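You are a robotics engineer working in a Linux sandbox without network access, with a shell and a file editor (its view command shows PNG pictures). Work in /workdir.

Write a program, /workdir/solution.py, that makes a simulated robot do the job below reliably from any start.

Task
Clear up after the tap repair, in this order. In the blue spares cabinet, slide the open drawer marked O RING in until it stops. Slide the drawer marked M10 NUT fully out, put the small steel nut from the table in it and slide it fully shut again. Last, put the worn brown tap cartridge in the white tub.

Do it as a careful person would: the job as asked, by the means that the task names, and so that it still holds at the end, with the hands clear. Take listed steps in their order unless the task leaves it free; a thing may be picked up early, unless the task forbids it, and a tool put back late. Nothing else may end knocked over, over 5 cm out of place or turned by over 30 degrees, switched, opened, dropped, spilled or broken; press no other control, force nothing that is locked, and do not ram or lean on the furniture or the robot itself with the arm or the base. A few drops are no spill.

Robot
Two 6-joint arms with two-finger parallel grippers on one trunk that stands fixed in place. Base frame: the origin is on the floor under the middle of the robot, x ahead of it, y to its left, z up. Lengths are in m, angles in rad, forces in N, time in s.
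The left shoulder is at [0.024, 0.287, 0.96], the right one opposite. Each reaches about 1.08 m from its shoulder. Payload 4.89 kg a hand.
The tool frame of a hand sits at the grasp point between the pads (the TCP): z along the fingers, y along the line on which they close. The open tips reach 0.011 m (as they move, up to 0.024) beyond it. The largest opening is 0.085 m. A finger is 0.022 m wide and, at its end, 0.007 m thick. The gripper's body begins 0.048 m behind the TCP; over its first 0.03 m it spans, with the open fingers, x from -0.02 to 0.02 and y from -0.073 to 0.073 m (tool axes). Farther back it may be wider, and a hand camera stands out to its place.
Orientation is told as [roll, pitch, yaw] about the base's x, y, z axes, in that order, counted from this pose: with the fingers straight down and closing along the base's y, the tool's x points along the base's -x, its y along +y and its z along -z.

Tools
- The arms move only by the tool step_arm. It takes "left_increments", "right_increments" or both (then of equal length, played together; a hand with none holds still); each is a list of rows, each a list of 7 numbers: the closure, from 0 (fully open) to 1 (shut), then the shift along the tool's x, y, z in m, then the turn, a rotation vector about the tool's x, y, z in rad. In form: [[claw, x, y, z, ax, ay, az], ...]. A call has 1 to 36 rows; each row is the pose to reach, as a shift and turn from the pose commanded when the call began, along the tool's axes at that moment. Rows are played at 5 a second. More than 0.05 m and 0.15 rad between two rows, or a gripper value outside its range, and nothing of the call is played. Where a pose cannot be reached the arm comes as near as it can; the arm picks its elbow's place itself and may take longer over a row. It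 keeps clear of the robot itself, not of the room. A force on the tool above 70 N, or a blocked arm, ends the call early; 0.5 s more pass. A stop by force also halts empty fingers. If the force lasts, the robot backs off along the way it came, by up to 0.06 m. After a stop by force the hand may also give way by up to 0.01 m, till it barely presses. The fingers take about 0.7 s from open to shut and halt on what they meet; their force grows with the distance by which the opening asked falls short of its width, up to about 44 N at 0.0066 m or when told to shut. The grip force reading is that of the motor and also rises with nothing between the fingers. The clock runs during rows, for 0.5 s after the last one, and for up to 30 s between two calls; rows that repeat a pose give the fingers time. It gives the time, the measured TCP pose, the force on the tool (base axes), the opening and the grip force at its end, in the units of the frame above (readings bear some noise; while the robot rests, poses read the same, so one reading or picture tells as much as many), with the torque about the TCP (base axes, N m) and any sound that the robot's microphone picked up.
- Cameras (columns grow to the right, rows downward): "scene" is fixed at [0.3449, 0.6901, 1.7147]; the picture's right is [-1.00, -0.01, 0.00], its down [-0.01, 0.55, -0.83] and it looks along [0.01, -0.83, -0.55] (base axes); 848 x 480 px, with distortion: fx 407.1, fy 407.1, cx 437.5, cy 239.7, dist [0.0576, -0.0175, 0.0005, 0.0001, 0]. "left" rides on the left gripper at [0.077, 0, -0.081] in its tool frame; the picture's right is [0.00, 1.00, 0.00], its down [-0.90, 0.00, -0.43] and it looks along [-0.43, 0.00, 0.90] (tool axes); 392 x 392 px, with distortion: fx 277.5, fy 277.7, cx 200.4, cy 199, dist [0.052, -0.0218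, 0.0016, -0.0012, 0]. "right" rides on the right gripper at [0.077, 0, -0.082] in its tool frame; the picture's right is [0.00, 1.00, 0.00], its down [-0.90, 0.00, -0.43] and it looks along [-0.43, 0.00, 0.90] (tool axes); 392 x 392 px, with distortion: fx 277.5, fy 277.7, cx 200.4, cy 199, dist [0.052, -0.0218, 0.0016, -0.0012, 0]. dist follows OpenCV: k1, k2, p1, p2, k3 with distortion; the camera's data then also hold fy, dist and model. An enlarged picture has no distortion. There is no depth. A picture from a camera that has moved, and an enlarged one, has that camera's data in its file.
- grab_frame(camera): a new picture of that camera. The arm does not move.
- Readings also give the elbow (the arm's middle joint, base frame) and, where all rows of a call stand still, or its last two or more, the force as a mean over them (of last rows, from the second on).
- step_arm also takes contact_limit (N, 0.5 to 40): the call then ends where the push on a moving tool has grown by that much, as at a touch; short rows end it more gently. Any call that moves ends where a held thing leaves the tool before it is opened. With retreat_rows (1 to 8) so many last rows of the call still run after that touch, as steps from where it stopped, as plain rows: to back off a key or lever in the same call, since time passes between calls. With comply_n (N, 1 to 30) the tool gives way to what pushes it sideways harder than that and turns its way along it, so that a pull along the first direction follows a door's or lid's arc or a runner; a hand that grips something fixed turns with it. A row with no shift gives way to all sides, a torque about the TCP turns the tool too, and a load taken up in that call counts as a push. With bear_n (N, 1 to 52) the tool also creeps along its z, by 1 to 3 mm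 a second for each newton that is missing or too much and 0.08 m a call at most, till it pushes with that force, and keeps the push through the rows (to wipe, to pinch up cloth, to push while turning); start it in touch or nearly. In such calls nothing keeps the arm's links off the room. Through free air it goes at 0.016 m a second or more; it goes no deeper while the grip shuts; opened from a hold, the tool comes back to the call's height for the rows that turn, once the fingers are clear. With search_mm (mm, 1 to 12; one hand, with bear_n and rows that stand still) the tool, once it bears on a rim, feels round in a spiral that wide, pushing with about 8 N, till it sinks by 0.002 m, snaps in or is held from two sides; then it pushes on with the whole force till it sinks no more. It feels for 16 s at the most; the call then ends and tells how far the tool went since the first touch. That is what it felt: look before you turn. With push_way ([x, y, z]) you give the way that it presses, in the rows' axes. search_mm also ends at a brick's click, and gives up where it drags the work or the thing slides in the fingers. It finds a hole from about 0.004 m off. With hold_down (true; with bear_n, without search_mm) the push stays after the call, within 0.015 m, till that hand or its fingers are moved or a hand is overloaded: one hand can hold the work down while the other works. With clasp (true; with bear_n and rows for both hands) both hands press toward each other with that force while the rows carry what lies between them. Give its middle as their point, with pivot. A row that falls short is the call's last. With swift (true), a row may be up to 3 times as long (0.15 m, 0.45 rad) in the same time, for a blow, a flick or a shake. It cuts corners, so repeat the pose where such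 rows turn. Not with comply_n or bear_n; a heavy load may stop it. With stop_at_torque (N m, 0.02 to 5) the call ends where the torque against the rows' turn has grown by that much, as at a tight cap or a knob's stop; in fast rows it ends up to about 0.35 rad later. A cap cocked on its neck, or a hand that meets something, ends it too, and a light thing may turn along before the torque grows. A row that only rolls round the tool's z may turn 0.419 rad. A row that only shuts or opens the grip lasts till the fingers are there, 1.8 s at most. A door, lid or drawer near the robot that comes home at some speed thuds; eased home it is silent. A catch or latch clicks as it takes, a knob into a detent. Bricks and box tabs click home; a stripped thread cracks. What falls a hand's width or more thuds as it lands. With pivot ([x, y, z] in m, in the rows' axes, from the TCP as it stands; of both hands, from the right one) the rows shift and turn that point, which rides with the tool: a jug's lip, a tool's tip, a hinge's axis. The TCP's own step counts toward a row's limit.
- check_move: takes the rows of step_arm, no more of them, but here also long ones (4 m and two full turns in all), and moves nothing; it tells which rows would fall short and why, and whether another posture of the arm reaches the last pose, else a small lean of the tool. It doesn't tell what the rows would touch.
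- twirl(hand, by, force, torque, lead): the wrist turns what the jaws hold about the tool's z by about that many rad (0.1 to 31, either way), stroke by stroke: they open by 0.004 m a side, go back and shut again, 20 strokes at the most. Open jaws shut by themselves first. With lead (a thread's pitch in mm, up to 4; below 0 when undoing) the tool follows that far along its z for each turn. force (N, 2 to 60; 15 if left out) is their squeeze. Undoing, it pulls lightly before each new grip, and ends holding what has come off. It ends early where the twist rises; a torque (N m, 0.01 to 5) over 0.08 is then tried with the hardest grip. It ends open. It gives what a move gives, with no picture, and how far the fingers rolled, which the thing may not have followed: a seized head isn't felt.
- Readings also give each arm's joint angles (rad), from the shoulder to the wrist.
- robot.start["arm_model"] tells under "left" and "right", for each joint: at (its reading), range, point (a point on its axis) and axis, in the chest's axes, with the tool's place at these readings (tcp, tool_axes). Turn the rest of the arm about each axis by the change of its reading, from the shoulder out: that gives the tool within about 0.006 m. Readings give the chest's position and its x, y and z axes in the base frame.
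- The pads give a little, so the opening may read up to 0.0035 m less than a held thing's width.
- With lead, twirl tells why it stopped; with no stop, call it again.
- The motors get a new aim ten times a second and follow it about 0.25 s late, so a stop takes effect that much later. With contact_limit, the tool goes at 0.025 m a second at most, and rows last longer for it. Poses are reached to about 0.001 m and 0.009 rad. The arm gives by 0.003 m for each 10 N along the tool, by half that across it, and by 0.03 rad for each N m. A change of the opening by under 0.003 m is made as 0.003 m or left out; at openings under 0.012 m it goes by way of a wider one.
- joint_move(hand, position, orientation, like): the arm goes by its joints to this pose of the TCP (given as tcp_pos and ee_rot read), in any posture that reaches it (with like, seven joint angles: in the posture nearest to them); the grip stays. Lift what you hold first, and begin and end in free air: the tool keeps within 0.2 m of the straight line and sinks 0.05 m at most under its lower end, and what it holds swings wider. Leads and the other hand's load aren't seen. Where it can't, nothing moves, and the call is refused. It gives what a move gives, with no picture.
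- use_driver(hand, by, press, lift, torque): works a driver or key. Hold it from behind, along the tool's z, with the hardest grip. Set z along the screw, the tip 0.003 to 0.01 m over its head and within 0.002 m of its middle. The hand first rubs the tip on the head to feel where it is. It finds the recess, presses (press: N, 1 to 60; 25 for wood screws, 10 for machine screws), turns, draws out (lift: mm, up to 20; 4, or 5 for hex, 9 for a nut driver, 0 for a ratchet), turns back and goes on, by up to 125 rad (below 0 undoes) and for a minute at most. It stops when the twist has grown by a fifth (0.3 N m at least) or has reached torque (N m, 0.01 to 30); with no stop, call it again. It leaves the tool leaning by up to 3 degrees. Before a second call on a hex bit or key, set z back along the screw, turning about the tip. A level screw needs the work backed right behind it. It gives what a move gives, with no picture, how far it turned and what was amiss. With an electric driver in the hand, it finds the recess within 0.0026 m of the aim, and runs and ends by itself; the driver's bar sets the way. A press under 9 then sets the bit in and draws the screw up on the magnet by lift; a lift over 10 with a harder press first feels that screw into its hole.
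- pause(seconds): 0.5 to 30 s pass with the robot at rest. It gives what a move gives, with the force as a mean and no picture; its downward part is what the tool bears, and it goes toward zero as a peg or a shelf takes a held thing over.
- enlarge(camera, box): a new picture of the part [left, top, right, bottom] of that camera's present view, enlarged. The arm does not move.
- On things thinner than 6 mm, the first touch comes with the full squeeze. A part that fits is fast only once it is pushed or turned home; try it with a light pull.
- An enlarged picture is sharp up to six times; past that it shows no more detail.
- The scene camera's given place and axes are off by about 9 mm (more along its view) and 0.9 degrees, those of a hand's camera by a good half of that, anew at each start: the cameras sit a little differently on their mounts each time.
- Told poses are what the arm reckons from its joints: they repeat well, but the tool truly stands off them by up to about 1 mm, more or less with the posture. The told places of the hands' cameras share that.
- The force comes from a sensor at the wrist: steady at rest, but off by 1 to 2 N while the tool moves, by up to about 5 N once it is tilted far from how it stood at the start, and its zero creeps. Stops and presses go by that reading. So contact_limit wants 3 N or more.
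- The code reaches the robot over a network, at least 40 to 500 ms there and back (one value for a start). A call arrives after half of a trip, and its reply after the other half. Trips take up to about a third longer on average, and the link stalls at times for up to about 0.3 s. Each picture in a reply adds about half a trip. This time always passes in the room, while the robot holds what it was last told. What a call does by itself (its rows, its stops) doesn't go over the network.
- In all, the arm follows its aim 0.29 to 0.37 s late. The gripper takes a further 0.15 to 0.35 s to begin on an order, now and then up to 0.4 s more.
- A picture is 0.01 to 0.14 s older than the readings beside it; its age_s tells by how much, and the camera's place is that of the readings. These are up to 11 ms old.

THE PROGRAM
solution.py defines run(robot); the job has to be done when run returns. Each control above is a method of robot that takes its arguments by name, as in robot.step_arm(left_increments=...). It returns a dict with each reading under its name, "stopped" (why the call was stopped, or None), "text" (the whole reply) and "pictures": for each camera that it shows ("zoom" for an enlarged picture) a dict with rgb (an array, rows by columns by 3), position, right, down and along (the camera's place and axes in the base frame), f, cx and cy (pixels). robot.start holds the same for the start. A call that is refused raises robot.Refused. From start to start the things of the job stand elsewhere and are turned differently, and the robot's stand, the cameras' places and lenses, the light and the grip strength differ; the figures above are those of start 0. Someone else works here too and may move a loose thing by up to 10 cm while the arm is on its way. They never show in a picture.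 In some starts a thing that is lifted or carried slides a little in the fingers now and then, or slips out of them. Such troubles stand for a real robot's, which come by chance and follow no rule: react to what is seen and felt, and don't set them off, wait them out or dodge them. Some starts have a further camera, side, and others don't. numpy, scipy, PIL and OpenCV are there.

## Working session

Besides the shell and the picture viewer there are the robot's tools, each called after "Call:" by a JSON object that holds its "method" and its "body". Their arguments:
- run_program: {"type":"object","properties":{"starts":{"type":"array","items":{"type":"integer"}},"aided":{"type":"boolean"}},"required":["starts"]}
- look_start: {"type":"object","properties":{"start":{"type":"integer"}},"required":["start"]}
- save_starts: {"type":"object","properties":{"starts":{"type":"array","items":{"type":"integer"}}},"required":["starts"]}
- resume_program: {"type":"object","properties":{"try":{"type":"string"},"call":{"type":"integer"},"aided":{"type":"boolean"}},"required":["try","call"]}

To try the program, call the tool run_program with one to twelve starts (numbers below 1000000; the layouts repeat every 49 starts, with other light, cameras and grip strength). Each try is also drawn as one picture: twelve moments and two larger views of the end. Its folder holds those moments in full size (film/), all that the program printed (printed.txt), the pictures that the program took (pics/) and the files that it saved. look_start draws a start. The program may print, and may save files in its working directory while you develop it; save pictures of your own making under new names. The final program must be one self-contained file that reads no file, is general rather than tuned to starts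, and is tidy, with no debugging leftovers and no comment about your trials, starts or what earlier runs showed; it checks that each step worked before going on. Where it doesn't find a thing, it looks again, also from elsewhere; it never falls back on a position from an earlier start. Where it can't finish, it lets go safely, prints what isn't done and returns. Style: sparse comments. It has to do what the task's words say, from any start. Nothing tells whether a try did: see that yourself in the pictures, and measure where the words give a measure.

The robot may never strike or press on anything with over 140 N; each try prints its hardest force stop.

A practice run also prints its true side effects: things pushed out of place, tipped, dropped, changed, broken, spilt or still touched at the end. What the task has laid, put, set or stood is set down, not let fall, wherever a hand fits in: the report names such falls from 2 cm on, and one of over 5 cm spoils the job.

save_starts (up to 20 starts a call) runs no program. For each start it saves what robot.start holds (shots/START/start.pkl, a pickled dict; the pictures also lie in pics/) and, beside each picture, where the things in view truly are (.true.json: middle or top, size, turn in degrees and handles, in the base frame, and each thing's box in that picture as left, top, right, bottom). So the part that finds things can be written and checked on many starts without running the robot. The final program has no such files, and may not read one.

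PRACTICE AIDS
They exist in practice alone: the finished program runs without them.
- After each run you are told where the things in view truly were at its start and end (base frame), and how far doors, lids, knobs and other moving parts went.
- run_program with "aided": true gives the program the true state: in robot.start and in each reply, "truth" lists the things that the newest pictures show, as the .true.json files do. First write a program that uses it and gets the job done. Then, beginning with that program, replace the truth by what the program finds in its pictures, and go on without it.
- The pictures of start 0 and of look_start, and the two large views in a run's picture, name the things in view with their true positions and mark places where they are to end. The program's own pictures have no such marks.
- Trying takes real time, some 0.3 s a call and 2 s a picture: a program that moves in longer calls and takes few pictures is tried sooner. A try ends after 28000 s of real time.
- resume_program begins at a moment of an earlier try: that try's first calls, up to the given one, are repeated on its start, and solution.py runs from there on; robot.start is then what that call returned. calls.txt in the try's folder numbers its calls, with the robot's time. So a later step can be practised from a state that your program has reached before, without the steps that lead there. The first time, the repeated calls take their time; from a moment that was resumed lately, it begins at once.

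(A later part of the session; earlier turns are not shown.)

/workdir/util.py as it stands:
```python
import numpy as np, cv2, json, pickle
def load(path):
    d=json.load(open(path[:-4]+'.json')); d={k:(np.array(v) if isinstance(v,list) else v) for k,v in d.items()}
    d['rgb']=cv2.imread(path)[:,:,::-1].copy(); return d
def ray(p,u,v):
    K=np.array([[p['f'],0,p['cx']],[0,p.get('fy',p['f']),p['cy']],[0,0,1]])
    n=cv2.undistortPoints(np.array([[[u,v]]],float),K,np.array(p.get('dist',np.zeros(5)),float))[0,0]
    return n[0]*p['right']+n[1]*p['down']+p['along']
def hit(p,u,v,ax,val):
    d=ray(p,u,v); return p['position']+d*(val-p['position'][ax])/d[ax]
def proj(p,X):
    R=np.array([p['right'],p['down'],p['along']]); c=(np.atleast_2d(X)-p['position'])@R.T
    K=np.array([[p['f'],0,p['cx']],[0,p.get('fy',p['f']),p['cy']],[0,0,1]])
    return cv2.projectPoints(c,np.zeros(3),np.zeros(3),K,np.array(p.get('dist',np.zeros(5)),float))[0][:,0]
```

View /workdir/runs/005_start0/film/08_40s.png

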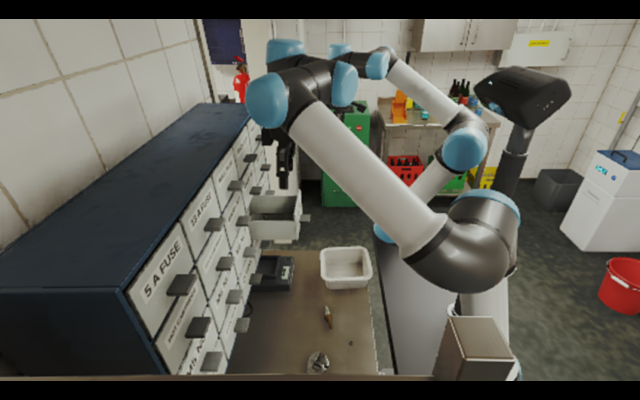

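```bash
cd /workdir; cat > t1.py <<'E'
from util import *
np.set_printoptions(precision=3,suppress=True)
def tri(obs):
    A=np.zeros((3,3));b=np.zeros(3)
    for f,u,v,off in obs:
        p=load(f); d=ray(p,u,v); d/=np.linalg.norm(d); M=np.eye(3)-np.outer(d,d); A+=M; b+=M@(p['position']-np.array(off))
    return np.linalg.solve(A,b)
print('post top',tri([('shots/1/pics/000_scene.png',165,10,(0.05,0,0)),('shots/1/pics/000_side.png',355,161,(0.05,0,0)),('shots/5/pics/000_scene.png',262,140,(-0.05,0,0)),('shots/0/pics/000_scene.png',640,420,(0,0,0))]))
print('cab top right front',tri([('shots/2/pics/000_scene.png',604,172,(0,-0.05,0)),('shots/0/pics/000_scene.png',341,113,(0,0,0)),('shots/40/pics/000_side.png',647,166,(0.25,-0.05,0))]))
print('cab top right back',tri([('shots/2/pics/000_scene.png',705,160,(0,-0.05,0)),('shots/0/pics/000_scene.png',263,113,(0,0,0)),('shots/40/pics/000_side.png',721,145,(0.25,-0.05,0))]))
print('cab bot right front',tri([('shots/2/pics/000_scene.png',583,369,(0,-0.05,0)),('shots/4/pics/000_scene.png',537,392,(0,0,0)),('shots/40/pics/000_side.png',595,354,(0.25,-0.05,0))]))
print('head',tri([('shots/2/pics/000_scene.png',172,120,(0,0,0)),('shots/0/pics/000_scene.png',712,100,(0,0,0)),('shots/3/pics/000_scene.png',760,120,(0,0,0))]))
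p=load('shots/40/pics/000_left.png')
for u,v in ((30,152),(336,153),(80,305),(75,245),(125,245),(122,300)): print(hit(p,u,v,2,0.88)-[0.25,-0.05,0])
p=load('shots/40/pics/000_right.png')
for u,v in ((150,157),(163,320),(180,250),(228,250),(182,305),(225,305)): print(hit(p,u,v,2,0.88)-[0.25,-0.05,0],hit(p,u,v,2,0.93)-[0.25,-0.05,0])
E
python3 t1.py
cat > kin.py <<'E'
import numpy as np, pickle
from scipy.spatial.transform import Rotation as Rot
R0=np.diag([-1.,1,-1])
def ori(pitch=0,yaw=0,roll=0):
    return Rot.from_euler('z',yaw,degrees=True).as_matrix()@Rot.from_euler('y',-pitch,degrees=True).as_matrix()@R0@Rot.from_euler('z',roll,degrees=True).as_matrix()
class K:
    def __init__(s,m):
        k=[0,1,3,4,5,6]
        s.at=np.array(m['at'])[k]; s.rng=np.array(m['range'])[k]; s.pt=np.array(m['point'])[k]+[0,0,0.96]; s.ax=np.array(m['axis'])[k]; s.ax/=np.linalg.norm(s.ax,axis=1)[:,None]
        s.tcp=np.array(m['tcp'])+[0,0,0.96]; s.R=np.array(m['tool_axes']).T
    def fk(s,q):
        R=np.eye(3);t=np.zeros(3);P=[];A=[]
        for p,r,a in zip(s.pt,Rot.from_rotvec(s.ax*(q-s.at)[:,None]).as_matrix(),s.ax):
            P.append(R@p+t);A.append(R@a); t=t+R@(p-r@p); R=R@r
        return R@s.tcp+t,R@s.R,np.array(P),np.array(A)
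    def ik(s,p,R,q):
        for _ in range(60):
            t,Rt,P,A=s.fk(q); e=np.r_[p-t,Rot.from_matrix(R@Rt.T).as_rotvec()]
            if np.abs(e).max()<2e-4: return q
            J=np.vstack([np.cross(A,t-P).T,A.T]); d=np.linalg.solve(J.T@J+1e-4*np.eye(6),J.T@e)
            q=np.clip(q+d*min(1,0.3/np.abs(d).max()),s.rng[:,0],s.rng[:,1])
        return None
if __name__=='__main__':
    np.set_printoptions(precision=2,suppress=True)
    d=pickle.load(open('shots/1/start.pkl','rb'))
    for side in ('right','left'):
        k=K(d['arm_model'][side])
        for dx,dy in ((0,0),(-0.05,-0.05),(-0.05,0.05),(0.05,0.05),(0.25,-0.05),(0.25,0),(0.25,0.05)):
            o=np.array([dx,dy,0]); print(side,dx,dy)
            for n,p,R in (('O shut',[0.535,0.15,1.133],ori(55)),('O pre',[0.36,0.15,1.133],ori(55)),('M shut',[0.535,0.02,1.224],ori(55)),('M back',[0.36,0.02,1.224],ori(55)),('put0',[0.476,0.02,1.227],ori(0)),('put0up',[0.476,0.02,1.32],ori(0)),('put20',[0.505,0.02,1.227],ori(22)),('put20up',[0.47,0.02,1.32],ori(22)),('nutfar',[0.45,0.2,0.905],ori(0)),('nutnear',[0.25,0.1,0.905],ori(0)),('tub',[0.39,-0.11,0.905],ori(0))):
                print('   ',n,k.ik(np.array(p)+o,R,k.at))
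E
python3 kin.py | awk '/^[rl]/{printf "\n%s: ",$0; next} {if($NF=="None") printf "%s %s NONE; ",$1,$2; }'; python3 kin.py | head -84
```

```text
post top [0.26  0.587 1.555]
cab top right front [ 0.562 -0.171  1.474]
cab top right back [ 0.728 -0.178  1.473]
cab bot right front [ 0.578 -0.178  1.082]
head [-0.066  0.023  1.53 ]
[ 0.229 -0.234  0.88 ]
[0.232 0.516 0.88 ]
[ 0.731 -0.205  0.88 ]
[ 0.502 -0.179  0.88 ]
[ 0.503 -0.037  0.88 ]
[ 0.713 -0.069  0.88 ]
[ 0.236 -0.227  0.88 ] [ 0.221 -0.218  0.93 ]
[ 0.801 -0.226  0.88 ] [ 0.744 -0.216  0.93 ]
[ 0.518 -0.161  0.88 ] [ 0.482 -0.156  0.93 ]
[ 0.518 -0.02   0.88 ] [ 0.482 -0.026  0.93 ]
[ 0.734 -0.16   0.88 ] [ 0.682 -0.156  0.93 ]
[ 0.734 -0.02   0.88 ] [ 0.682 -0.026  0.93 ]

right 0 0: 
right -0.05 -0.05: 
right -0.05 0.05: 
right 0.05 0.05: put0up None NONE; 
right 0.25 -0.05: put0 None NONE; put0up None NONE; 
right 0.25 0: put0 None NONE; put0up None NONE; put20up None NONE; 
right 0.25 0.05: put0 None NONE; put0up None NONE; put20up None NONE; nutfar None NONE; 
left 0 0: 
left -0.05 -0.05: 
left -0.05 0.05: 
left 0.05 0.05: 
left 0.25 -0.05: put0 None NONE; put0up None NONE; put20up None NONE; 
left 0.25 0: put0 None NONE; put0up None NONE; 
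left 0.25 0.05: put0 None NONE; put0up None NONE; right 0 0
    O shut [0.91 0.43 1.5  2.66 2.27 0.63]
    O pre [1.16 0.27 1.69 2.47 2.42 0.92]
    M shut [0.75 0.12 1.68 2.61 2.16 0.49]
    M back [ 1.04 -0.08  1.85  2.4   2.36  0.78]
    put0 [0.59 0.26 1.05 1.32 1.57 0.59]
    put0up [0.59 0.38 0.63 1.01 1.57 0.59]
    put20 [0.65 0.15 1.32 1.78 1.8  0.62]
    put20up [0.69 0.15 1.07 1.52 1.81 0.66]
    nutfar [0.83 0.65 1.31 1.96 1.57 0.83]
    nutnear [0.98 0.27 1.9  2.17 1.57 0.98]
    tub [0.45 0.05 2.17 2.22 1.57 0.45]
right -0.05 -0.05
    O shut [0.92 0.28 1.71 2.71 2.28 0.65]
    O pre [1.21 0.13 1.84 2.44 2.44 0.99]
    M shut [ 0.74 -0.04  1.86  2.62  2.16  0.48]
    M back [ 1.09 -0.24  1.98  2.32  2.38  0.83]
    put0 [0.56 0.08 1.27 1.35 1.57 0.56]
    put0up [0.56 0.17 0.92 1.09 1.57 0.56]
    put20 [ 0.63 -0.02  1.5   1.79  1.79  0.6 ]
    put20up [ 0.68 -0.03  1.26  1.54  1.81  0.64]
    nutfar [0.83 0.5  1.56 2.06 1.57 0.83]
    nutnear [1.   0.14 2.08 2.21 1.57 1.  ]
    tub [ 0.39 -0.13  2.34  2.21  1.57  0.39]
right -0.05 0.05
    O shut [1.02 0.48 1.42 2.54 2.34 0.75]
    O pre [1.27 0.35 1.55 2.3  2.47 1.08]
    M shut [0.89 0.16 1.63 2.52 2.26 0.61]
    M back [ 1.19 -0.    1.75  2.24  2.43  0.96]
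    put0 [0.71 0.28 1.03 1.31 1.57 0.71]
    put0up [0.71 0.4  0.6  1.   1.57 0.71]
    put20 [0.78 0.18 1.28 1.73 1.84 0.74]
    put20up [0.83 0.19 1.01 1.47 1.85 0.79]
    nutfar [0.92 0.7  1.24 1.93 1.57 0.92]
    nutnear [1.1  0.34 1.8  2.15 1.57 1.1 ]
    tub [0.61 0.06 2.16 2.22 1.57 0.61]
right 0.05 0.05
    O shut [0.89 0.59 1.26 2.58 2.26 0.62]
    O pre [1.12 0.41 1.5  2.47 2.4  0.87]
    M shut [0.75 0.29 1.48 2.57 2.17 0.49]
    M back [1.01 0.08 1.7  2.43 2.33 0.74]
    put0 [0.61 0.47 0.76 1.23 1.57 0.61]
    put0up None
    put20 [0.67 0.33 1.09 1.73 1.8  0.63]
    put20up [0.7  0.34 0.82 1.46 1.82 0.67]
    nutfar [0.82 0.82 1.01 1.83 1.57 0.82]
    nutnear [0.95 0.41 1.71 2.12 1.57 0.95]
    tub [0.5  0.21 1.99 2.19 1.57 0.5 ]
right 0.25 -0.05
    O shut [0.6  0.72 1.07 2.65 2.05 0.37]
    O pre [0.76 0.44 1.51 2.75 2.17 0.5 ]
    M shut [0.43 0.47 1.24 2.63 1.92 0.26]
    M back [0.58 0.15 1.66 2.69 2.04 0.36]
    put0 None
    put0up None
    put20 [0.39 0.58 0.72 1.67 1.71 0.36]
    put20up [0.41 0.63 0.39 1.37 1.72 0.38]
    nutfar [0.57 1.   0.69 1.68 1.57 0.57]
    nutnear [0.61 0.46 1.63 2.09 1.57 0.61]
    tub [0.21 0.44 1.65 2.1  1.57 0.21]
right 0.25 0
    O shut [0.65 0.82 0.89 2.56 2.09 0.41]
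    O pre [0.82 0.53 1.37 2.67 2.21 0.55]
    M shut [0.5  0.55 1.12 2.57 1.97 0.3 ]
    M back [0.66 0.23 1.56 2.64 2.09 0.42]
    put0 None
    put0up None
    put20 [0.45 0.69 0.54 1.58 1.73 0.42]
    put20up None
    nutfar [0.62 1.16 0.37 1.53 1.57 0.62]
    nutnear [0.67 0.54 1.5  2.04 1.57 0.67]
    tub [0.29 0.49 1.58 2.07 1.57 0.29]
right 0.25 0.05
    O shut [0.7  0.94 0.66 2.43 2.13 0.45]
    O pre [0.87 0.62 1.21 2.58 2.24 0.59]
    M shut [0.56 0.63 0.98 2.49 2.02 0.35]
    M back [0.72 0.32 1.44 2.58 2.14 0.47]
    put0 None
    put0up None
    put20 [0.51 0.88 0.19 1.41 1.75 0.48]
    put20up None
    nutfar None
    nutnear [0.73 0.63 1.36 1.98 1.57 0.73]
    tub [0.36 0.54 1.5  2.04 1.57 0.36]
```

```bash
cd /workdir; cat > solution.py <<'E'
import numpy as np, pickle
from scipy.spatial.transform import Rotation as Rot
R0=np.diag([-1.,1,-1])
def pose(r,s): return np.array(r[s+'_tcp_pos']), Rot.from_euler('xyz',r[s+'_ee_rot']).as_matrix()@R0
def ori(pitch=0,yaw=0,roll=0):
    return Rot.from_euler('z',yaw,degrees=True).as_matrix()@Rot.from_euler('y',-pitch,degrees=True).as_matrix()@R0@Rot.from_euler('z',roll,degrees=True).as_matrix()
def run(robot):
    LOG=[]; T={t['name']:t for t in robot.start['truth']}
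    st={'r':robot.start,'c':0.0}
    def keep(tag,r):
        for t in r.get('truth',[]):
            if 'centre' in t: T[t['name']]=t
        LOG.append(dict(tag=tag,pose=pose(st['r'],'left'),pic=list(r['pictures'].values())[0],truth=dict(T),gap=st['r']['left_finger_gap'],keys=list(r)))
    def snap(tag): keep(tag,robot.grab_frame(camera='left'))
    def zoom(tag,X,half):
        p=LOG[[i for i,l in enumerate(LOG) if not l['tag'].startswith('z')][-1]]['pic']
        c=np.array([p['right'],p['down'],p['along']])@(np.array(X)-p['position']); u=p['cx']+p['f']*c[0]/c[2]; v=p['cy']+p['f']*c[1]/c[2]; h=max(33,half*p['f']/c[2])
        try: keep('z'+tag,robot.enlarge(camera='left',box=[float(u-h),float(v-h),float(u+h),float(v+h)]))
        except robot.Refused as e: print('refused',e)
    def move(s,p,R,step=0.04,claw=None,**kw):
        if claw is not None: st['c']=claw
        p0,Rc=pose(st['r'],s)
        d=Rc.T@(np.array(p)-p0); w=Rot.from_matrix(Rc.T@R).as_rotvec()
        n=int(max(1,np.ceil(np.linalg.norm(d)/step),np.ceil(np.linalg.norm(w)/0.12)))
        rows=[[st['c'] if s=='left' else 0,*(d*k/n),*(w*k/n)] for k in list(range(1,n+1))+[n]]
        rows=[[float(x) for x in r] for r in rows]
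        st['r']=robot.step_arm(**{s+'_increments':rows},**kw)
        q,Q=pose(st['r'],s)
        if st['r']['stopped'] or np.linalg.norm(q-p)>0.004: print(s,p,q,st['r']['stopped'],st['r']['text'].split('chest axes')[-1])
    o=np.array(T['O ring drawer']['handles'][0]); m=o+[0.12,-0.13,0.091]; face=m[0]+0.015
    move('right',[0.27,-0.33,1.45],ori())
    move('left',[0.28,0.10,1.33],ori(60)); snap('cab0')
    for i,(dx,dy,z,R) in enumerate([(-0.2,0.02,1.30,ori(75,-20,60)),(-0.2,0.10,1.30,ori(75,0,-60)),(-0.2,0.07,1.36,ori(40,0,0)),(-0.2,0.0,1.27,ori(80,10,0))]):
        move('left',[face+dx,m[1]+dy,z],R); snap(f'cab{i+1}')
    move('left',[face-0.22,o[1],1.25],ori(55),claw=0.3)
    move('left',o+[-0.06,0,0],ori(55))
    move('left',o+[-0.012,0,0.008],ori(55),step=0.02)
    move('left',o+[-0.012,0,0.008],ori(55),claw=1)
    move('left',o+[0.108,0,0.008],ori(55),step=0.01)
    move('left',o+[0.108,0,0.008],ori(55),claw=0.3)
    move('left',o+[0.05,0,0.008],ori(55))
    move('left',m+[-0.07,0,0.008],ori(55))
    move('left',m+[-0.012,0,0.008],ori(55),step=0.02)
    move('left',m+[-0.012,0,0.008],ori(55),claw=1)
    move('left',m+[-0.132,0,0.008],ori(55),step=0.01)
    move('left',m+[-0.132,0,0.008],ori(55),claw=0.3)
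    move('left',m+[-0.19,0,0.008],ori(55),claw=0.3)
    move('left',m+[-0.22,0.02,0.10],ori(30),claw=0)
    move('left',[face-0.11,m[1],1.335],ori(18 if face<0.7 else 30)); snap('drawer'); zoom('drawer',[face-0.05,m[1],1.203],0.07)
    move('left',[face-0.24,m[1]+0.05,1.33],ori(10))
    for i,dy in enumerate((0.22,0.07,-0.08)):
        move('left',[face-0.24,m[1]+dy,1.12],ori(0)); snap(f'tab{i}')
        if i==1:
            zoom('nutfar',T['steel nut']['centre'],0.03); zoom('cartfar',T['worn tap cartridge']['centre'],0.07)
    for name,tag,half in (('steel nut','nut',0.03),('worn tap cartridge','cart',0.07)):
        n=np.array(T[name]['centre']); lean=25 if n[0]>face-0.21 else 0; R=ori(lean,0)
        move('left',[face-0.26,n[1],1.02],R,claw=0.55)
        move('left',n-R[:,2]*0.1,R); snap(tag); zoom(tag,n,half)
        move('left',[face-0.26,n[1],1.02],R)
    keep('side',robot.grab_frame(camera='scene'))
    pickle.dump(LOG,open('log.pkl','wb'))
E
```

```text
(no output)
```

Call:
{"method": "run_program", "body": {"starts": [1,2,3,4,5,11,14,17,18,31,40,43], "aided": true}}

```text
start 1: the program ran to its end; ended at 86 s after 48 calls; force stops 0; side effects: none; picture: runs/006_start1/film.png
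truly, at the start (base frame, m): O ring drawer middle [0.549, 0.15, 1.133], slid to 0.12 (shut 0.0, open 0.12); M10 nut drawer middle [0.669, 0.02, 1.224], slid to 0.0 (shut 0.0, open 0.12); steel nut middle [0.299, 0.144, 0.882], turned -71.0 degrees; worn tap cartridge middle [0.464, 0.136, 0.891], turned -163.0 degrees; food tub middle [0.426, -0.088, 0.912], turned 102.0 degrees; gland nut drawer middle [0.669, -0.11, 1.224], slid to 0.0 (shut 0.0, open 0.12); spray rose drawer middle [0.669, -0.11, 1.315], slid to 0.0 (shut 0.0, open 0.12); drain seal drawer middle [0.669, -0.11, 1.133], slid to 0.0 (shut 0.0, open 0.12); table foot drawer middle [0.669, -0.11, 1.406], slid to 0.0 (shut 0.0, open 0.12); rinse jet drawer middle [0.669, 0.02, 1.315], slid to 0.0 (shut 0.0, open 0.12); fibre washer drawer middle [0.669, 0.02, 1.133], slid to 0.0 (shut 0.0, open 0.12); 13 A fuse drawer middle [0.669, 0.28, 1.406], slid to 0.0 (shut 0.0, open 0.12); wall plug drawer middle [0.669, 0.15, 1.406], slid to 0.0 (shut 0.0, open 0.12); rack clip drawer middle [0.669, 0.02, 1.406], slid to 0.0 (shut 0.0, open 0.12); M10 nut middle [0.715, 0.049, 1.207], turned -38.0 degrees; cold cartridge drawer middle [0.669, 0.28, 1.315], slid to 0.0 (shut 0.0, open 0.12)
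truly, at the end (base frame, m): O ring drawer middle [0.669, 0.15, 1.133], slid to 0.0005 (shut 0.0, open 0.12); M10 nut drawer middle [0.549, 0.02, 1.224], slid to 0.12 (shut 0.0, open 0.12); steel nut middle [0.299, 0.144, 0.882], turned -71.0 degrees; M10 nut drawer top [0.57, 0.02, 1.203], turned -90.0 degrees; worn tap cartridge middle [0.464, 0.136, 0.891], turned -163.0 degrees; food tub middle [0.426, -0.088, 0.912], turned 102.0 degrees; adjustable spanner middle [0.45, 0.3, 0.888], turned -96.0 degrees; cross screwdriver middle [0.34, 0.37, 0.895], turned -82.0 degrees; fibre washer drawer middle [0.669, 0.02, 1.133], slid to 0.0 (shut 0.0, open 0.12); hose washer drawer middle [0.669, 0.28, 1.133], slid to 0.0 (shut 0.0, open 0.12); M8 nut drawer middle [0.669, 0.15, 1.224], slid to 0.0 (shut 0.0, open 0.12); battery charger middle [0.635, -0.09, 0.91], turned -90.0 degrees; battery charger cord middle [0.717, 0.055, 0.901]; M6 nut drawer middle [0.669, 0.28, 1.224], slid to 0.0 (shut 0.0, open 0.12); drain seal drawer middle [0.669, -0.11, 1.133], slid to 0.0 (shut 0.0, open 0.12); battery charger plug middle [0.775, 0.08, 1.01], turned -90.0 degrees
truly, parts that move: O ring drawer slides from 0 (shut) to 120 (open) mm: 120 at the start, 0.5 to 120 on the way, 0.5 at the end; M10 nut drawer slides from 0 (shut) to 120 (open) mm: 0 at the start, 0 to 120 on the way, 120 at the end; gland nut drawer slides from 0 (shut) to 120 (open) mm: 0 at the start, 0 to 0 on the way, 0 at the end; spray rose drawer slides from 0 (shut) to 120 (open) mm: 0 at the start, 0 to 0 on the way, 0 at the end; drain seal drawer slides from 0 (shut) to 120 (open) mm: 0 at the start, 0 to 0 on the way, 0 at the end; table foot drawer slides from 0 (shut) to 120 (open) mm: 0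 at the start, 0 to 0 on the way, 0 at the end; rinse jet drawer slides from 0 (shut) to 120 (open) mm: 0 at the start, 0 to 0 on the way, 0 at the end; fibre washer drawer slides from 0 (shut) to 120 (open) mm: 0 at the start, 0 to 0 on the way, 0 at the end

start 2: the program ran to its end; ended at 84 s after 48 calls; force stops 0; side effects: none; picture: runs/006_start2/film.png
truly, at the start (base frame, m): O ring drawer middle [0.499, 0.1, 1.133], slid to 0.12 (shut 0.0, open 0.12); M10 nut drawer middle [0.619, -0.03, 1.224], slid to 0.0 (shut 0.0, open 0.12); steel nut middle [0.447, 0.081, 0.882], turned 83.0 degrees; worn tap cartridge middle [0.315, 0.005, 0.891], turned -32.0 degrees; food tub middle [0.399, -0.142, 0.912], turned 0.0 degrees; table foot drawer middle [0.619, -0.16, 1.406], slid to 0.0 (shut 0.0, open 0.12); 13 A fuse drawer middle [0.619, 0.23, 1.406], slid to 0.0 (shut 0.0, open 0.12); wall plug drawer middle [0.619, 0.1, 1.406], slid to 0.0 (shut 0.0, open 0.12); rack clip drawer middle [0.619, -0.03, 1.406], slid to 0.0 (shut 0.0, open 0.12); spray rose drawer middle [0.619, -0.16, 1.315], slid to 0.0 (shut 0.0, open 0.12); cold cartridge drawer middle [0.619, 0.23, 1.315], slid to 0.0 (shut 0.0, open 0.12); wash jet drawer middle [0.619, 0.1, 1.315], slid to 0.0 (shut 0.0, open 0.12); 5 A fuse drawer middle [0.619, 0.36, 1.406], slid to 0.0 (shut 0.0, open 0.12); rinse jet drawer middle [0.619, -0.03, 1.315], slid to 0.0 (shut 0.0, open 0.12); cold tap cartridge middle [0.635, 0.201, 1.306], turned 0.0 degrees; spray rose middle [0.666, -0.188, 1.304], turned -66.0 degrees
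truly, at the end (base frame, m): O ring drawer middle [0.619, 0.1, 1.133], slid to 0.0006 (shut 0.0, open 0.12); M10 nut drawer middle [0.5, -0.03, 1.224], slid to 0.1192 (shut 0.0, open 0.12); steel nut middle [0.447, 0.081, 0.882], turned 83.0 degrees; M10 nut drawer top [0.521, -0.03, 1.203], turned -90.0 degrees; worn tap cartridge middle [0.315, 0.005, 0.891], turned -32.0 degrees; food tub middle [0.399, -0.142, 0.912], turned 0.0 degrees; M10 nut middle [0.498, 0.002, 1.207], turned -149.0 degrees; adjustable spanner middle [0.4, 0.25, 0.888], turned -96.0 degrees; M10 nut middle [0.546, -0.001, 1.207], turned -38.0 degrees; M10 nut middle [0.545, -0.031, 1.207], turned -47.0 degrees; fibre washer drawer middle [0.619, -0.03, 1.133], slid to 0.0 (shut 0.0, open 0.12); battery charger middle [0.585, -0.14, 0.91], turned -90.0 degrees; O ring seal middle [0.615, 0.1, 1.114], turned -141.0 degrees; cross screwdriver middle [0.29, 0.32, 0.895], turned -82.0 degrees; drain seal drawer middle [0.619, -0.16, 1.133], slid to 0.0 (shut 0.0, open 0.12); O ring seal middle [0.662, 0.07, 1.114], turned -121.0 degrees
truly, parts that move: O ring drawer slides from 0 (shut) to 120 (open) mm: 120 at the start, 0.5 to 120 on the way, 0.6 at the end; M10 nut drawer slides from 0 (shut) to 120 (open) mm: 0 at the start, 0 to 119.2 on the way, 119.2 at the end; table foot drawer slides from 0 (shut) to 120 (open) mm: 0 at the start, 0 to 0 on the way, 0 at the end; 13 A fuse drawer slides from 0 (shut) to 120 (open) mm: 0 at the start, 0 to 0 on the way, 0 at the end; wall plug drawer slides from 0 (shut) to 120 (open) mm: 0 at the start, 0 to 0 on the way, 0 at the end; rack clip drawer slides from 0 (shut) to 120 (open) mm: 0 at the start, 0 to 0 on the way, 0 at the end; spray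 rose drawer slides from 0 (shut) to 120 (open) mm: 0 at the start, 0 to 0 on the way, 0 at the end; cold cartridge drawer slides from 0 (shut) to 120 (open) mm: 0 at the start, 0 to 0 on the way, 0 at the end
left [np.float64(0.35799999999999993), np.float64(-0.03), 1.27] [3.5800e-01 9.0000e-04 1.3097e+00] None : [[1.0, 0.0, 0.0], [0.0, 1.0, 0.0001], [0.0, -0.0001, 1.0]]

start 3: the program ran to its end; ended at 67 s after 48 calls; force stops 0; side effects: none; picture: runs/006_start3/film.png
truly, at the start (base frame, m): O ring drawer middle [0.549, 0.2, 1.133], slid to 0.12 (shut 0.0, open 0.12); M10 nut drawer middle [0.669, 0.07, 1.224], slid to 0.0 (shut 0.0, open 0.12); steel nut middle [0.308, 0.28, 0.882], turned 109.0 degrees; worn tap cartridge middle [0.464, 0.113, 0.891], turned -50.0 degrees; food tub middle [0.366, -0.058, 0.912], turned -62.0 degrees; gland nut drawer middle [0.669, -0.06, 1.224], slid to 0.0 (shut 0.0, open 0.12); spray rose drawer middle [0.669, -0.06, 1.315], slid to 0.0 (shut 0.0, open 0.12); drain seal drawer middle [0.669, -0.06, 1.133], slid to 0.0 (shut 0.0, open 0.12); table foot drawer middle [0.669, -0.06, 1.406], slid to 0.0 (shut 0.0, open 0.12); wall plug drawer middle [0.669, 0.2, 1.406], slid to 0.0 (shut 0.0, open 0.12); 13 A fuse drawer middle [0.669, 0.33, 1.406], slid to 0.0 (shut 0.0, open 0.12); rack clip drawer middle [0.669, 0.07, 1.406], slid to 0.0 (shut 0.0, open 0.12); wash jet drawer middle [0.669, 0.2, 1.315], slid to 0.0 (shut 0.0, open 0.12); M10 nut middle [0.715, 0.043, 1.207], turned -120.0 degrees; rinse jet middle [0.713, 0.043, 1.304], turned -84.0 degrees; cold cartridge drawer middle [0.669, 0.33, 1.315], slid to 0.0 (shut 0.0, open 0.12)
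truly, at the end (base frame, m): O ring drawer middle [0.668, 0.2, 1.133], slid to 0.001 (shut 0.0, open 0.12); M10 nut drawer middle [0.55, 0.07, 1.224], slid to 0.1191 (shut 0.0, open 0.12); steel nut middle [0.308, 0.28, 0.882], turned 109.0 degrees; M10 nut drawer top [0.571, 0.07, 1.203], turned -90.0 degrees; worn tap cartridge middle [0.464, 0.113, 0.891], turned -50.0 degrees; food tub middle [0.366, -0.058, 0.912], turned -62.0 degrees; adjustable spanner middle [0.45, 0.35, 0.888], turned -96.0 degrees; M10 nut middle [0.595, 0.069, 1.207], turned -47.0 degrees; M10 nut middle [0.595, 0.043, 1.207], turned -120.0 degrees; fibre washer drawer middle [0.669, 0.07, 1.133], slid to 0.0 (shut 0.0, open 0.12); cross screwdriver middle [0.34, 0.42, 0.895], turned -82.0 degrees; battery charger middle [0.635, -0.04, 0.91], turned -90.0 degrees; drain seal drawer middle [0.669, -0.06, 1.133], slid to 0.0 (shut 0.0, open 0.12); battery charger cord middle [0.717, 0.105, 0.901]; M8 nut drawer middle [0.669, 0.2, 1.224], slid to 0.0 (shut 0.0, open 0.12); hose washer drawer middle [0.669, 0.33, 1.133], slid to 0.0 (shut 0.0, open 0.12)
truly, parts that move: O ring drawer slides from 0 (shut) to 120 (open) mm: 120 at the start, 1 to 120 on the way, 1 at the end; M10 nut drawer slides from 0 (shut) to 120 (open) mm: 0 at the start, 0 to 119.1 on the way, 119.1 at the end; gland nut drawer slides from 0 (shut) to 120 (open) mm: 0 at the start, 0 to 0 on the way, 0 at the end; spray rose drawer slides from 0 (shut) to 120 (open) mm: 0 at the start, 0 to 0 on the way, 0 at the end; drain seal drawer slides from 0 (shut) to 120 (open) mm: 0 at the start, 0 to 0 on the way, 0 at the end; table foot drawer slides from 0 (shut) to 120 (open) mm: 0 at the start, 0 to 0 on the way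, 0 at the end; wall plug drawer slides from 0 (shut) to 120 (open) mm: 0 at the start, 0 to 0 on the way, 0 at the end; 13 A fuse drawer slides from 0 (shut) to 120 (open) mm: 0 at the start, 0 to 0 on the way, 0 at the end

start 4: the program ran to its end; ended at 62 s after 48 calls; force stops 0; side effects: none; picture: runs/006_start4/film.png
truly, at the start (base frame, m): O ring drawer middle [0.499, 0.15, 1.133], slid to 0.12 (shut 0.0, open 0.12); M10 nut drawer middle [0.619, 0.02, 1.224], slid to 0.0 (shut 0.0, open 0.12); steel nut middle [0.33, 0.232, 0.882], turned -68.0 degrees; worn tap cartridge middle [0.254, -0.028, 0.891], turned -93.0 degrees; food tub middle [0.387, -0.089, 0.912], turned 9.0 degrees; table foot drawer middle [0.619, -0.11, 1.406], slid to 0.0 (shut 0.0, open 0.12); rack clip drawer middle [0.619, 0.02, 1.406], slid to 0.0 (shut 0.0, open 0.12); spray rose drawer middle [0.619, -0.11, 1.315], slid to 0.0 (shut 0.0, open 0.12); wall plug drawer middle [0.619, 0.15, 1.406], slid to 0.0 (shut 0.0, open 0.12); 13 A fuse drawer middle [0.619, 0.28, 1.406], slid to 0.0 (shut 0.0, open 0.12); rinse jet drawer middle [0.619, 0.02, 1.315], slid to 0.0 (shut 0.0, open 0.12); wash jet drawer middle [0.619, 0.15, 1.315], slid to 0.0 (shut 0.0, open 0.12); cold cartridge drawer middle [0.619, 0.28, 1.315], slid to 0.0 (shut 0.0, open 0.12); spray rose middle [0.666, -0.138, 1.304], turned -66.0 degrees; spray rose middle [0.668, -0.079, 1.304], turned -70.0 degrees; gland nut drawer middle [0.619, -0.11, 1.224], slid to 0.0 (shut 0.0, open 0.12)
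truly, at the end (base frame, m): O ring drawer middle [0.619, 0.15, 1.133], slid to 0.0 (shut 0.0, open 0.12); M10 nut drawer middle [0.5, 0.02, 1.224], slid to 0.1192 (shut 0.0, open 0.12); steel nut middle [0.33, 0.232, 0.882], turned -68.0 degrees; M10 nut drawer top [0.521, 0.02, 1.203], turned -90.0 degrees; worn tap cartridge middle [0.254, -0.028, 0.891], turned -93.0 degrees; food tub middle [0.382, -0.003, 0.912], turned 8.0 degrees; M10 nut middle [0.498, 0.052, 1.207], turned -149.0 degrees; battery charger middle [0.585, -0.09, 0.91], turned -90.0 degrees; M10 nut middle [0.546, 0.049, 1.207], turned -38.0 degrees; fibre washer drawer middle [0.619, 0.02, 1.133], slid to 0.0 (shut 0.0, open 0.12); drain seal drawer middle [0.619, -0.11, 1.133], slid to 0.0 (shut 0.0, open 0.12); adjustable spanner middle [0.4, 0.3, 0.888], turned -96.0 degrees; O ring seal middle [0.616, 0.15, 1.114], turned -141.0 degrees; gland nut drawer middle [0.619, -0.11, 1.224], slid to 0.0 (shut 0.0, open 0.12); battery charger cord middle [0.667, 0.055, 0.901]; O ring seal middle [0.662, 0.12, 1.114], turned -121.0 degrees
truly, parts that move: O ring drawer slides from 0 (shut) to 120 (open) mm: 120 at the start, 0 to 120 on the way, 0 at the end; M10 nut drawer slides from 0 (shut) to 120 (open) mm: 0 at the start, 0 to 119.2 on the way, 119.2 at the end; table foot drawer slides from 0 (shut) to 120 (open) mm: 0 at the start, 0 to 0 on the way, 0 at the end; rack clip drawer slides from 0 (shut) to 120 (open) mm: 0 at the start, 0 to 0 on the way, 0 at the end; spray rose drawer slides from 0 (shut) to 120 (open) mm: 0 at the start, 0 to 0 on the way, 0 at the end; wall plug drawer slides from 0 (shut) to 120 (open) mm: 0 at the start, 0 to 0 on the way, 0 at the end; 13 A fuse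 drawer slides from 0 (shut) to 120 (open) mm: 0 at the start, 0 to 0 on the way, 0 at the end; rinse jet drawer slides from 0 (shut) to 120 (open) mm: 0 at the start, 0 to 0 on the way, 0 at the end
left [np.float64(0.35799999999999993), np.float64(0.01999999999999999), 1.27] [0.3581 0.0475 1.305 ] None : [[1.0, 0.0, 0.0], [0.0, 1.0, 0.0002], [0.0, -0.0002, 1.0]]

start 5: the program ran to its end; ended at 71 s after 48 calls; force stops 0; side effects: none; picture: runs/006_start5/film.png
truly, at the start (base frame, m): O ring drawer middle [0.449, 0.15, 1.133], slid to 0.12 (shut 0.0, open 0.12); M10 nut drawer middle [0.569, 0.02, 1.224], slid to 0.0 (shut 0.0, open 0.12); steel nut middle [0.367, 0.173, 0.882], turned -107.0 degrees; worn tap cartridge middle [0.273, 0.063, 0.891], turned 13.0 degrees; food tub middle [0.268, -0.094, 0.912], turned 52.0 degrees; gland nut drawer middle [0.569, -0.11, 1.224], slid to 0.0 (shut 0.0, open 0.12); spray rose drawer middle [0.569, -0.11, 1.315], slid to 0.0 (shut 0.0, open 0.12); drain seal drawer middle [0.569, -0.11, 1.133], slid to 0.0 (shut 0.0, open 0.12); wall plug drawer middle [0.569, 0.15, 1.406], slid to 0.0 (shut 0.0, open 0.12); table foot drawer middle [0.569, -0.11, 1.406], slid to 0.0 (shut 0.0, open 0.12); 13 A fuse drawer middle [0.569, 0.28, 1.406], slid to 0.0 (shut 0.0, open 0.12); wash jet drawer middle [0.569, 0.15, 1.315], slid to 0.0 (shut 0.0, open 0.12); rack clip drawer middle [0.569, 0.02, 1.406], slid to 0.0 (shut 0.0, open 0.12); cold cartridge drawer middle [0.569, 0.28, 1.315], slid to 0.0 (shut 0.0, open 0.12); cold tap cartridge middle [0.585, 0.251, 1.306], turned 0.0 degrees; rinse jet drawer middle [0.569, 0.02, 1.315], slid to 0.0 (shut 0.0, open 0.12)
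truly, at the end (base frame, m): O ring drawer middle [0.569, 0.15, 1.133], slid to 0.0 (shut 0.0, open 0.12); M10 nut drawer middle [0.45, 0.02, 1.224], slid to 0.1198 (shut 0.0, open 0.12); steel nut middle [0.367, 0.173, 0.882], turned -107.0 degrees; worn tap cartridge middle [0.273, 0.063, 0.891], turned 13.0 degrees; food tub middle [0.268, -0.094, 0.912], turned 52.0 degrees; adjustable spanner middle [0.35, 0.3, 0.888], turned -96.0 degrees; fibre washer drawer middle [0.569, 0.02, 1.133], slid to 0.0 (shut 0.0, open 0.12); battery charger middle [0.535, -0.09, 0.91], turned -90.0 degrees; table foot drawer middle [0.569, -0.11, 1.406], slid to 0.0 (shut 0.0, open 0.12); drain seal drawer middle [0.569, -0.11, 1.133], slid to 0.0 (shut 0.0, open 0.12); battery charger cord middle [0.617, 0.055, 0.901]; M8 nut drawer middle [0.569, 0.15, 1.224], slid to 0.0 (shut 0.0, open 0.12); spray rose drawer middle [0.569, -0.11, 1.315], slid to 0.0 (shut 0.0, open 0.12); hose washer drawer middle [0.569, 0.28, 1.133], slid to 0.0 (shut 0.0, open 0.12); gland nut drawer middle [0.569, -0.11, 1.224], slid to 0.0 (shut 0.0, open 0.12); hose washer middle [0.618, 0.25, 1.114], turned -44.0 degrees
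truly, parts that move: O ring drawer slides from 0 (shut) to 120 (open) mm: 120 at the start, 0 to 120 on the way, 0 at the end; M10 nut drawer slides from 0 (shut) to 120 (open) mm: 0 at the start, 0 to 119.8 on the way, 119.8 at the end; gland nut drawer slides from 0 (shut) to 120 (open) mm: 0 at the start, 0 to 0 on the way, 0 at the end; spray rose drawer slides from 0 (shut) to 120 (open) mm: 0 at the start, 0 to 0 on the way, 0 at the end; drain seal drawer slides from 0 (shut) to 120 (open) mm: 0 at the start, 0 to 0 on the way, 0 at the end; wall plug drawer slides from 0 (shut) to 120 (open) mm: 0 at the start, 0 to 0 on the way, 0 at the end; table foot drawer slides from 0 (shut) to 120 (open) mm: 0 at the start, 0 to 0 on the way, 0 at the end; 13 A fuse drawer slides from 0 (shut) to 120 (open) mm: 0 at the start, 0 to 0 on the way, 0 at the end
left [np.float64(0.308), np.float64(0.12), 1.3] [0.3077 0.1077 1.2998] None : [[1.0, 0.0, 0.0], [0.0, 1.0, 0.0], [0.0, 0.0, 1.0]]
left [np.float64(0.308), np.float64(0.01999999999999999), 1.27] [0.3087 0.0527 1.3119] None : [[1.0, 0.0, 0.0], [0.0, 1.0, 0.0], [0.0, 0.0, 1.0]]

start 11: the program ran to its end; ended at 62 s after 48 calls; force stops 0; side effects: none; picture: runs/006_start11/film.png
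truly, at the start (base frame, m): O ring drawer middle [0.499, 0.2, 1.133], slid to 0.12 (shut 0.0, open 0.12); M10 nut drawer middle [0.619, 0.07, 1.224], slid to 0.0 (shut 0.0, open 0.12); steel nut middle [0.433, 0.185, 0.882], turned -167.0 degrees; worn tap cartridge middle [0.278, 0.127, 0.891], turned -140.0 degrees; food tub middle [0.364, -0.023, 0.912], turned 17.0 degrees; gland nut drawer middle [0.619, -0.06, 1.224], slid to 0.0 (shut 0.0, open 0.12); spray rose drawer middle [0.619, -0.06, 1.315], slid to 0.0 (shut 0.0, open 0.12); drain seal drawer middle [0.619, -0.06, 1.133], slid to 0.0 (shut 0.0, open 0.12); table foot drawer middle [0.619, -0.06, 1.406], slid to 0.0 (shut 0.0, open 0.12); wall plug drawer middle [0.619, 0.2, 1.406], slid to 0.0 (shut 0.0, open 0.12); 13 A fuse drawer middle [0.619, 0.33, 1.406], slid to 0.0 (shut 0.0, open 0.12); wash jet drawer middle [0.619, 0.2, 1.315], slid to 0.0 (shut 0.0, open 0.12); rack clip drawer middle [0.619, 0.07, 1.406], slid to 0.0 (shut 0.0, open 0.12); cold cartridge drawer middle [0.619, 0.33, 1.315], slid to 0.0 (shut 0.0, open 0.12); rinse jet drawer middle [0.619, 0.07, 1.315], slid to 0.0 (shut 0.0, open 0.12); fibre washer drawer middle [0.619, 0.07, 1.133], slid to 0.0 (shut 0.0, open 0.12)
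truly, at the end (base frame, m): O ring drawer middle [0.619, 0.2, 1.133], slid to -0.0 (shut 0.0, open 0.12); M10 nut drawer middle [0.499, 0.07, 1.224], slid to 0.12 (shut 0.0, open 0.12); steel nut middle [0.433, 0.185, 0.882], turned -167.0 degrees; M10 nut drawer top [0.52, 0.07, 1.203], turned -90.0 degrees; worn tap cartridge middle [0.278, 0.127, 0.891], turned -140.0 degrees; food tub middle [0.364, -0.023, 0.912], turned 17.0 degrees; adjustable spanner middle [0.4, 0.35, 0.888], turned -96.0 degrees; cross screwdriver middle [0.29, 0.42, 0.895], turned -82.0 degrees; O ring seal middle [0.616, 0.2, 1.114], turned -141.0 degrees; fibre washer drawer middle [0.619, 0.07, 1.133], slid to 0.0 (shut 0.0, open 0.12); battery charger middle [0.585, -0.04, 0.91], turned -90.0 degrees; O ring seal middle [0.662, 0.17, 1.114], turned -121.0 degrees; O ring seal middle [0.665, 0.198, 1.114], turned -136.0 degrees; M8 nut drawer middle [0.619, 0.2, 1.224], slid to 0.0 (shut 0.0, open 0.12); battery charger cord middle [0.667, 0.105, 0.901]; drain seal drawer middle [0.619, -0.06, 1.133], slid to 0.0 (shut 0.0, open 0.12)
truly, parts that move: O ring drawer slides from 0 (shut) to 120 (open) mm: 120 at the start, -0 to 120 on the way, -0 at the end; M10 nut drawer slides from 0 (shut) to 120 (open) mm: 0 at the start, 0 to 120 on the way, 120 at the end; gland nut drawer slides from 0 (shut) to 120 (open) mm: 0 at the start, 0 to 0 on the way, 0 at the end; spray rose drawer slides from 0 (shut) to 120 (open) mm: 0 at the start, 0 to 0 on the way, 0 at the end; drain seal drawer slides from 0 (shut) to 120 (open) mm: 0 at the start, 0 to 0 on the way, 0 at the end; table foot drawer slides from 0 (shut) to 120 (open) mm: 0 at the start, 0 to 0 on the way, 0 at the end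; wall plug drawer slides from 0 (shut) to 120 (open) mm: 0 at the start, 0 to 0 on the way, 0 at the end; 13 A fuse drawer slides from 0 (shut) to 120 (open) mm: 0 at the start, 0 to 0 on the way, 0 at the end
left [np.float64(0.35799999999999993), np.float64(0.07), 1.27] [0.3581 0.0908 1.2961] None : [[1.0, 0.0, 0.0], [0.0, 1.0, 0.0001], [0.0, -0.0001, 1.0]]

start 14: the program ran to its end; ended at 70 s after 48 calls; force stops 0; side effects: none; picture: runs/006_start14/film.png
truly, at the start (base frame, m): O ring drawer middle [0.499, 0.2, 1.133], slid to 0.12 (shut 0.0, open 0.12); M10 nut drawer middle [0.619, 0.07, 1.224], slid to 0.0 (shut 0.0, open 0.12); steel nut middle [0.41, -0.022, 0.882], turned 93.0 degrees; worn tap cartridge middle [0.285, 0.109, 0.891], turned -83.0 degrees; food tub middle [0.293, -0.029, 0.912], turned 169.0 degrees; table foot drawer middle [0.619, -0.06, 1.406], slid to 0.0 (shut 0.0, open 0.12); spray rose drawer middle [0.619, -0.06, 1.315], slid to 0.0 (shut 0.0, open 0.12); rack clip drawer middle [0.619, 0.07, 1.406], slid to 0.0 (shut 0.0, open 0.12); wall plug drawer middle [0.619, 0.2, 1.406], slid to 0.0 (shut 0.0, open 0.12); 13 A fuse drawer middle [0.619, 0.33, 1.406], slid to 0.0 (shut 0.0, open 0.12); spray rose middle [0.666, -0.088, 1.304], turned -66.0 degrees; rinse jet drawer middle [0.619, 0.07, 1.315], slid to 0.0 (shut 0.0, open 0.12); wash jet drawer middle [0.619, 0.2, 1.315], slid to 0.0 (shut 0.0, open 0.12); spray rose middle [0.668, -0.029, 1.304], turned -70.0 degrees; gland nut drawer middle [0.619, -0.06, 1.224], slid to 0.0 (shut 0.0, open 0.12); cold cartridge drawer middle [0.619, 0.33, 1.315], slid to 0.0 (shut 0.0, open 0.12)
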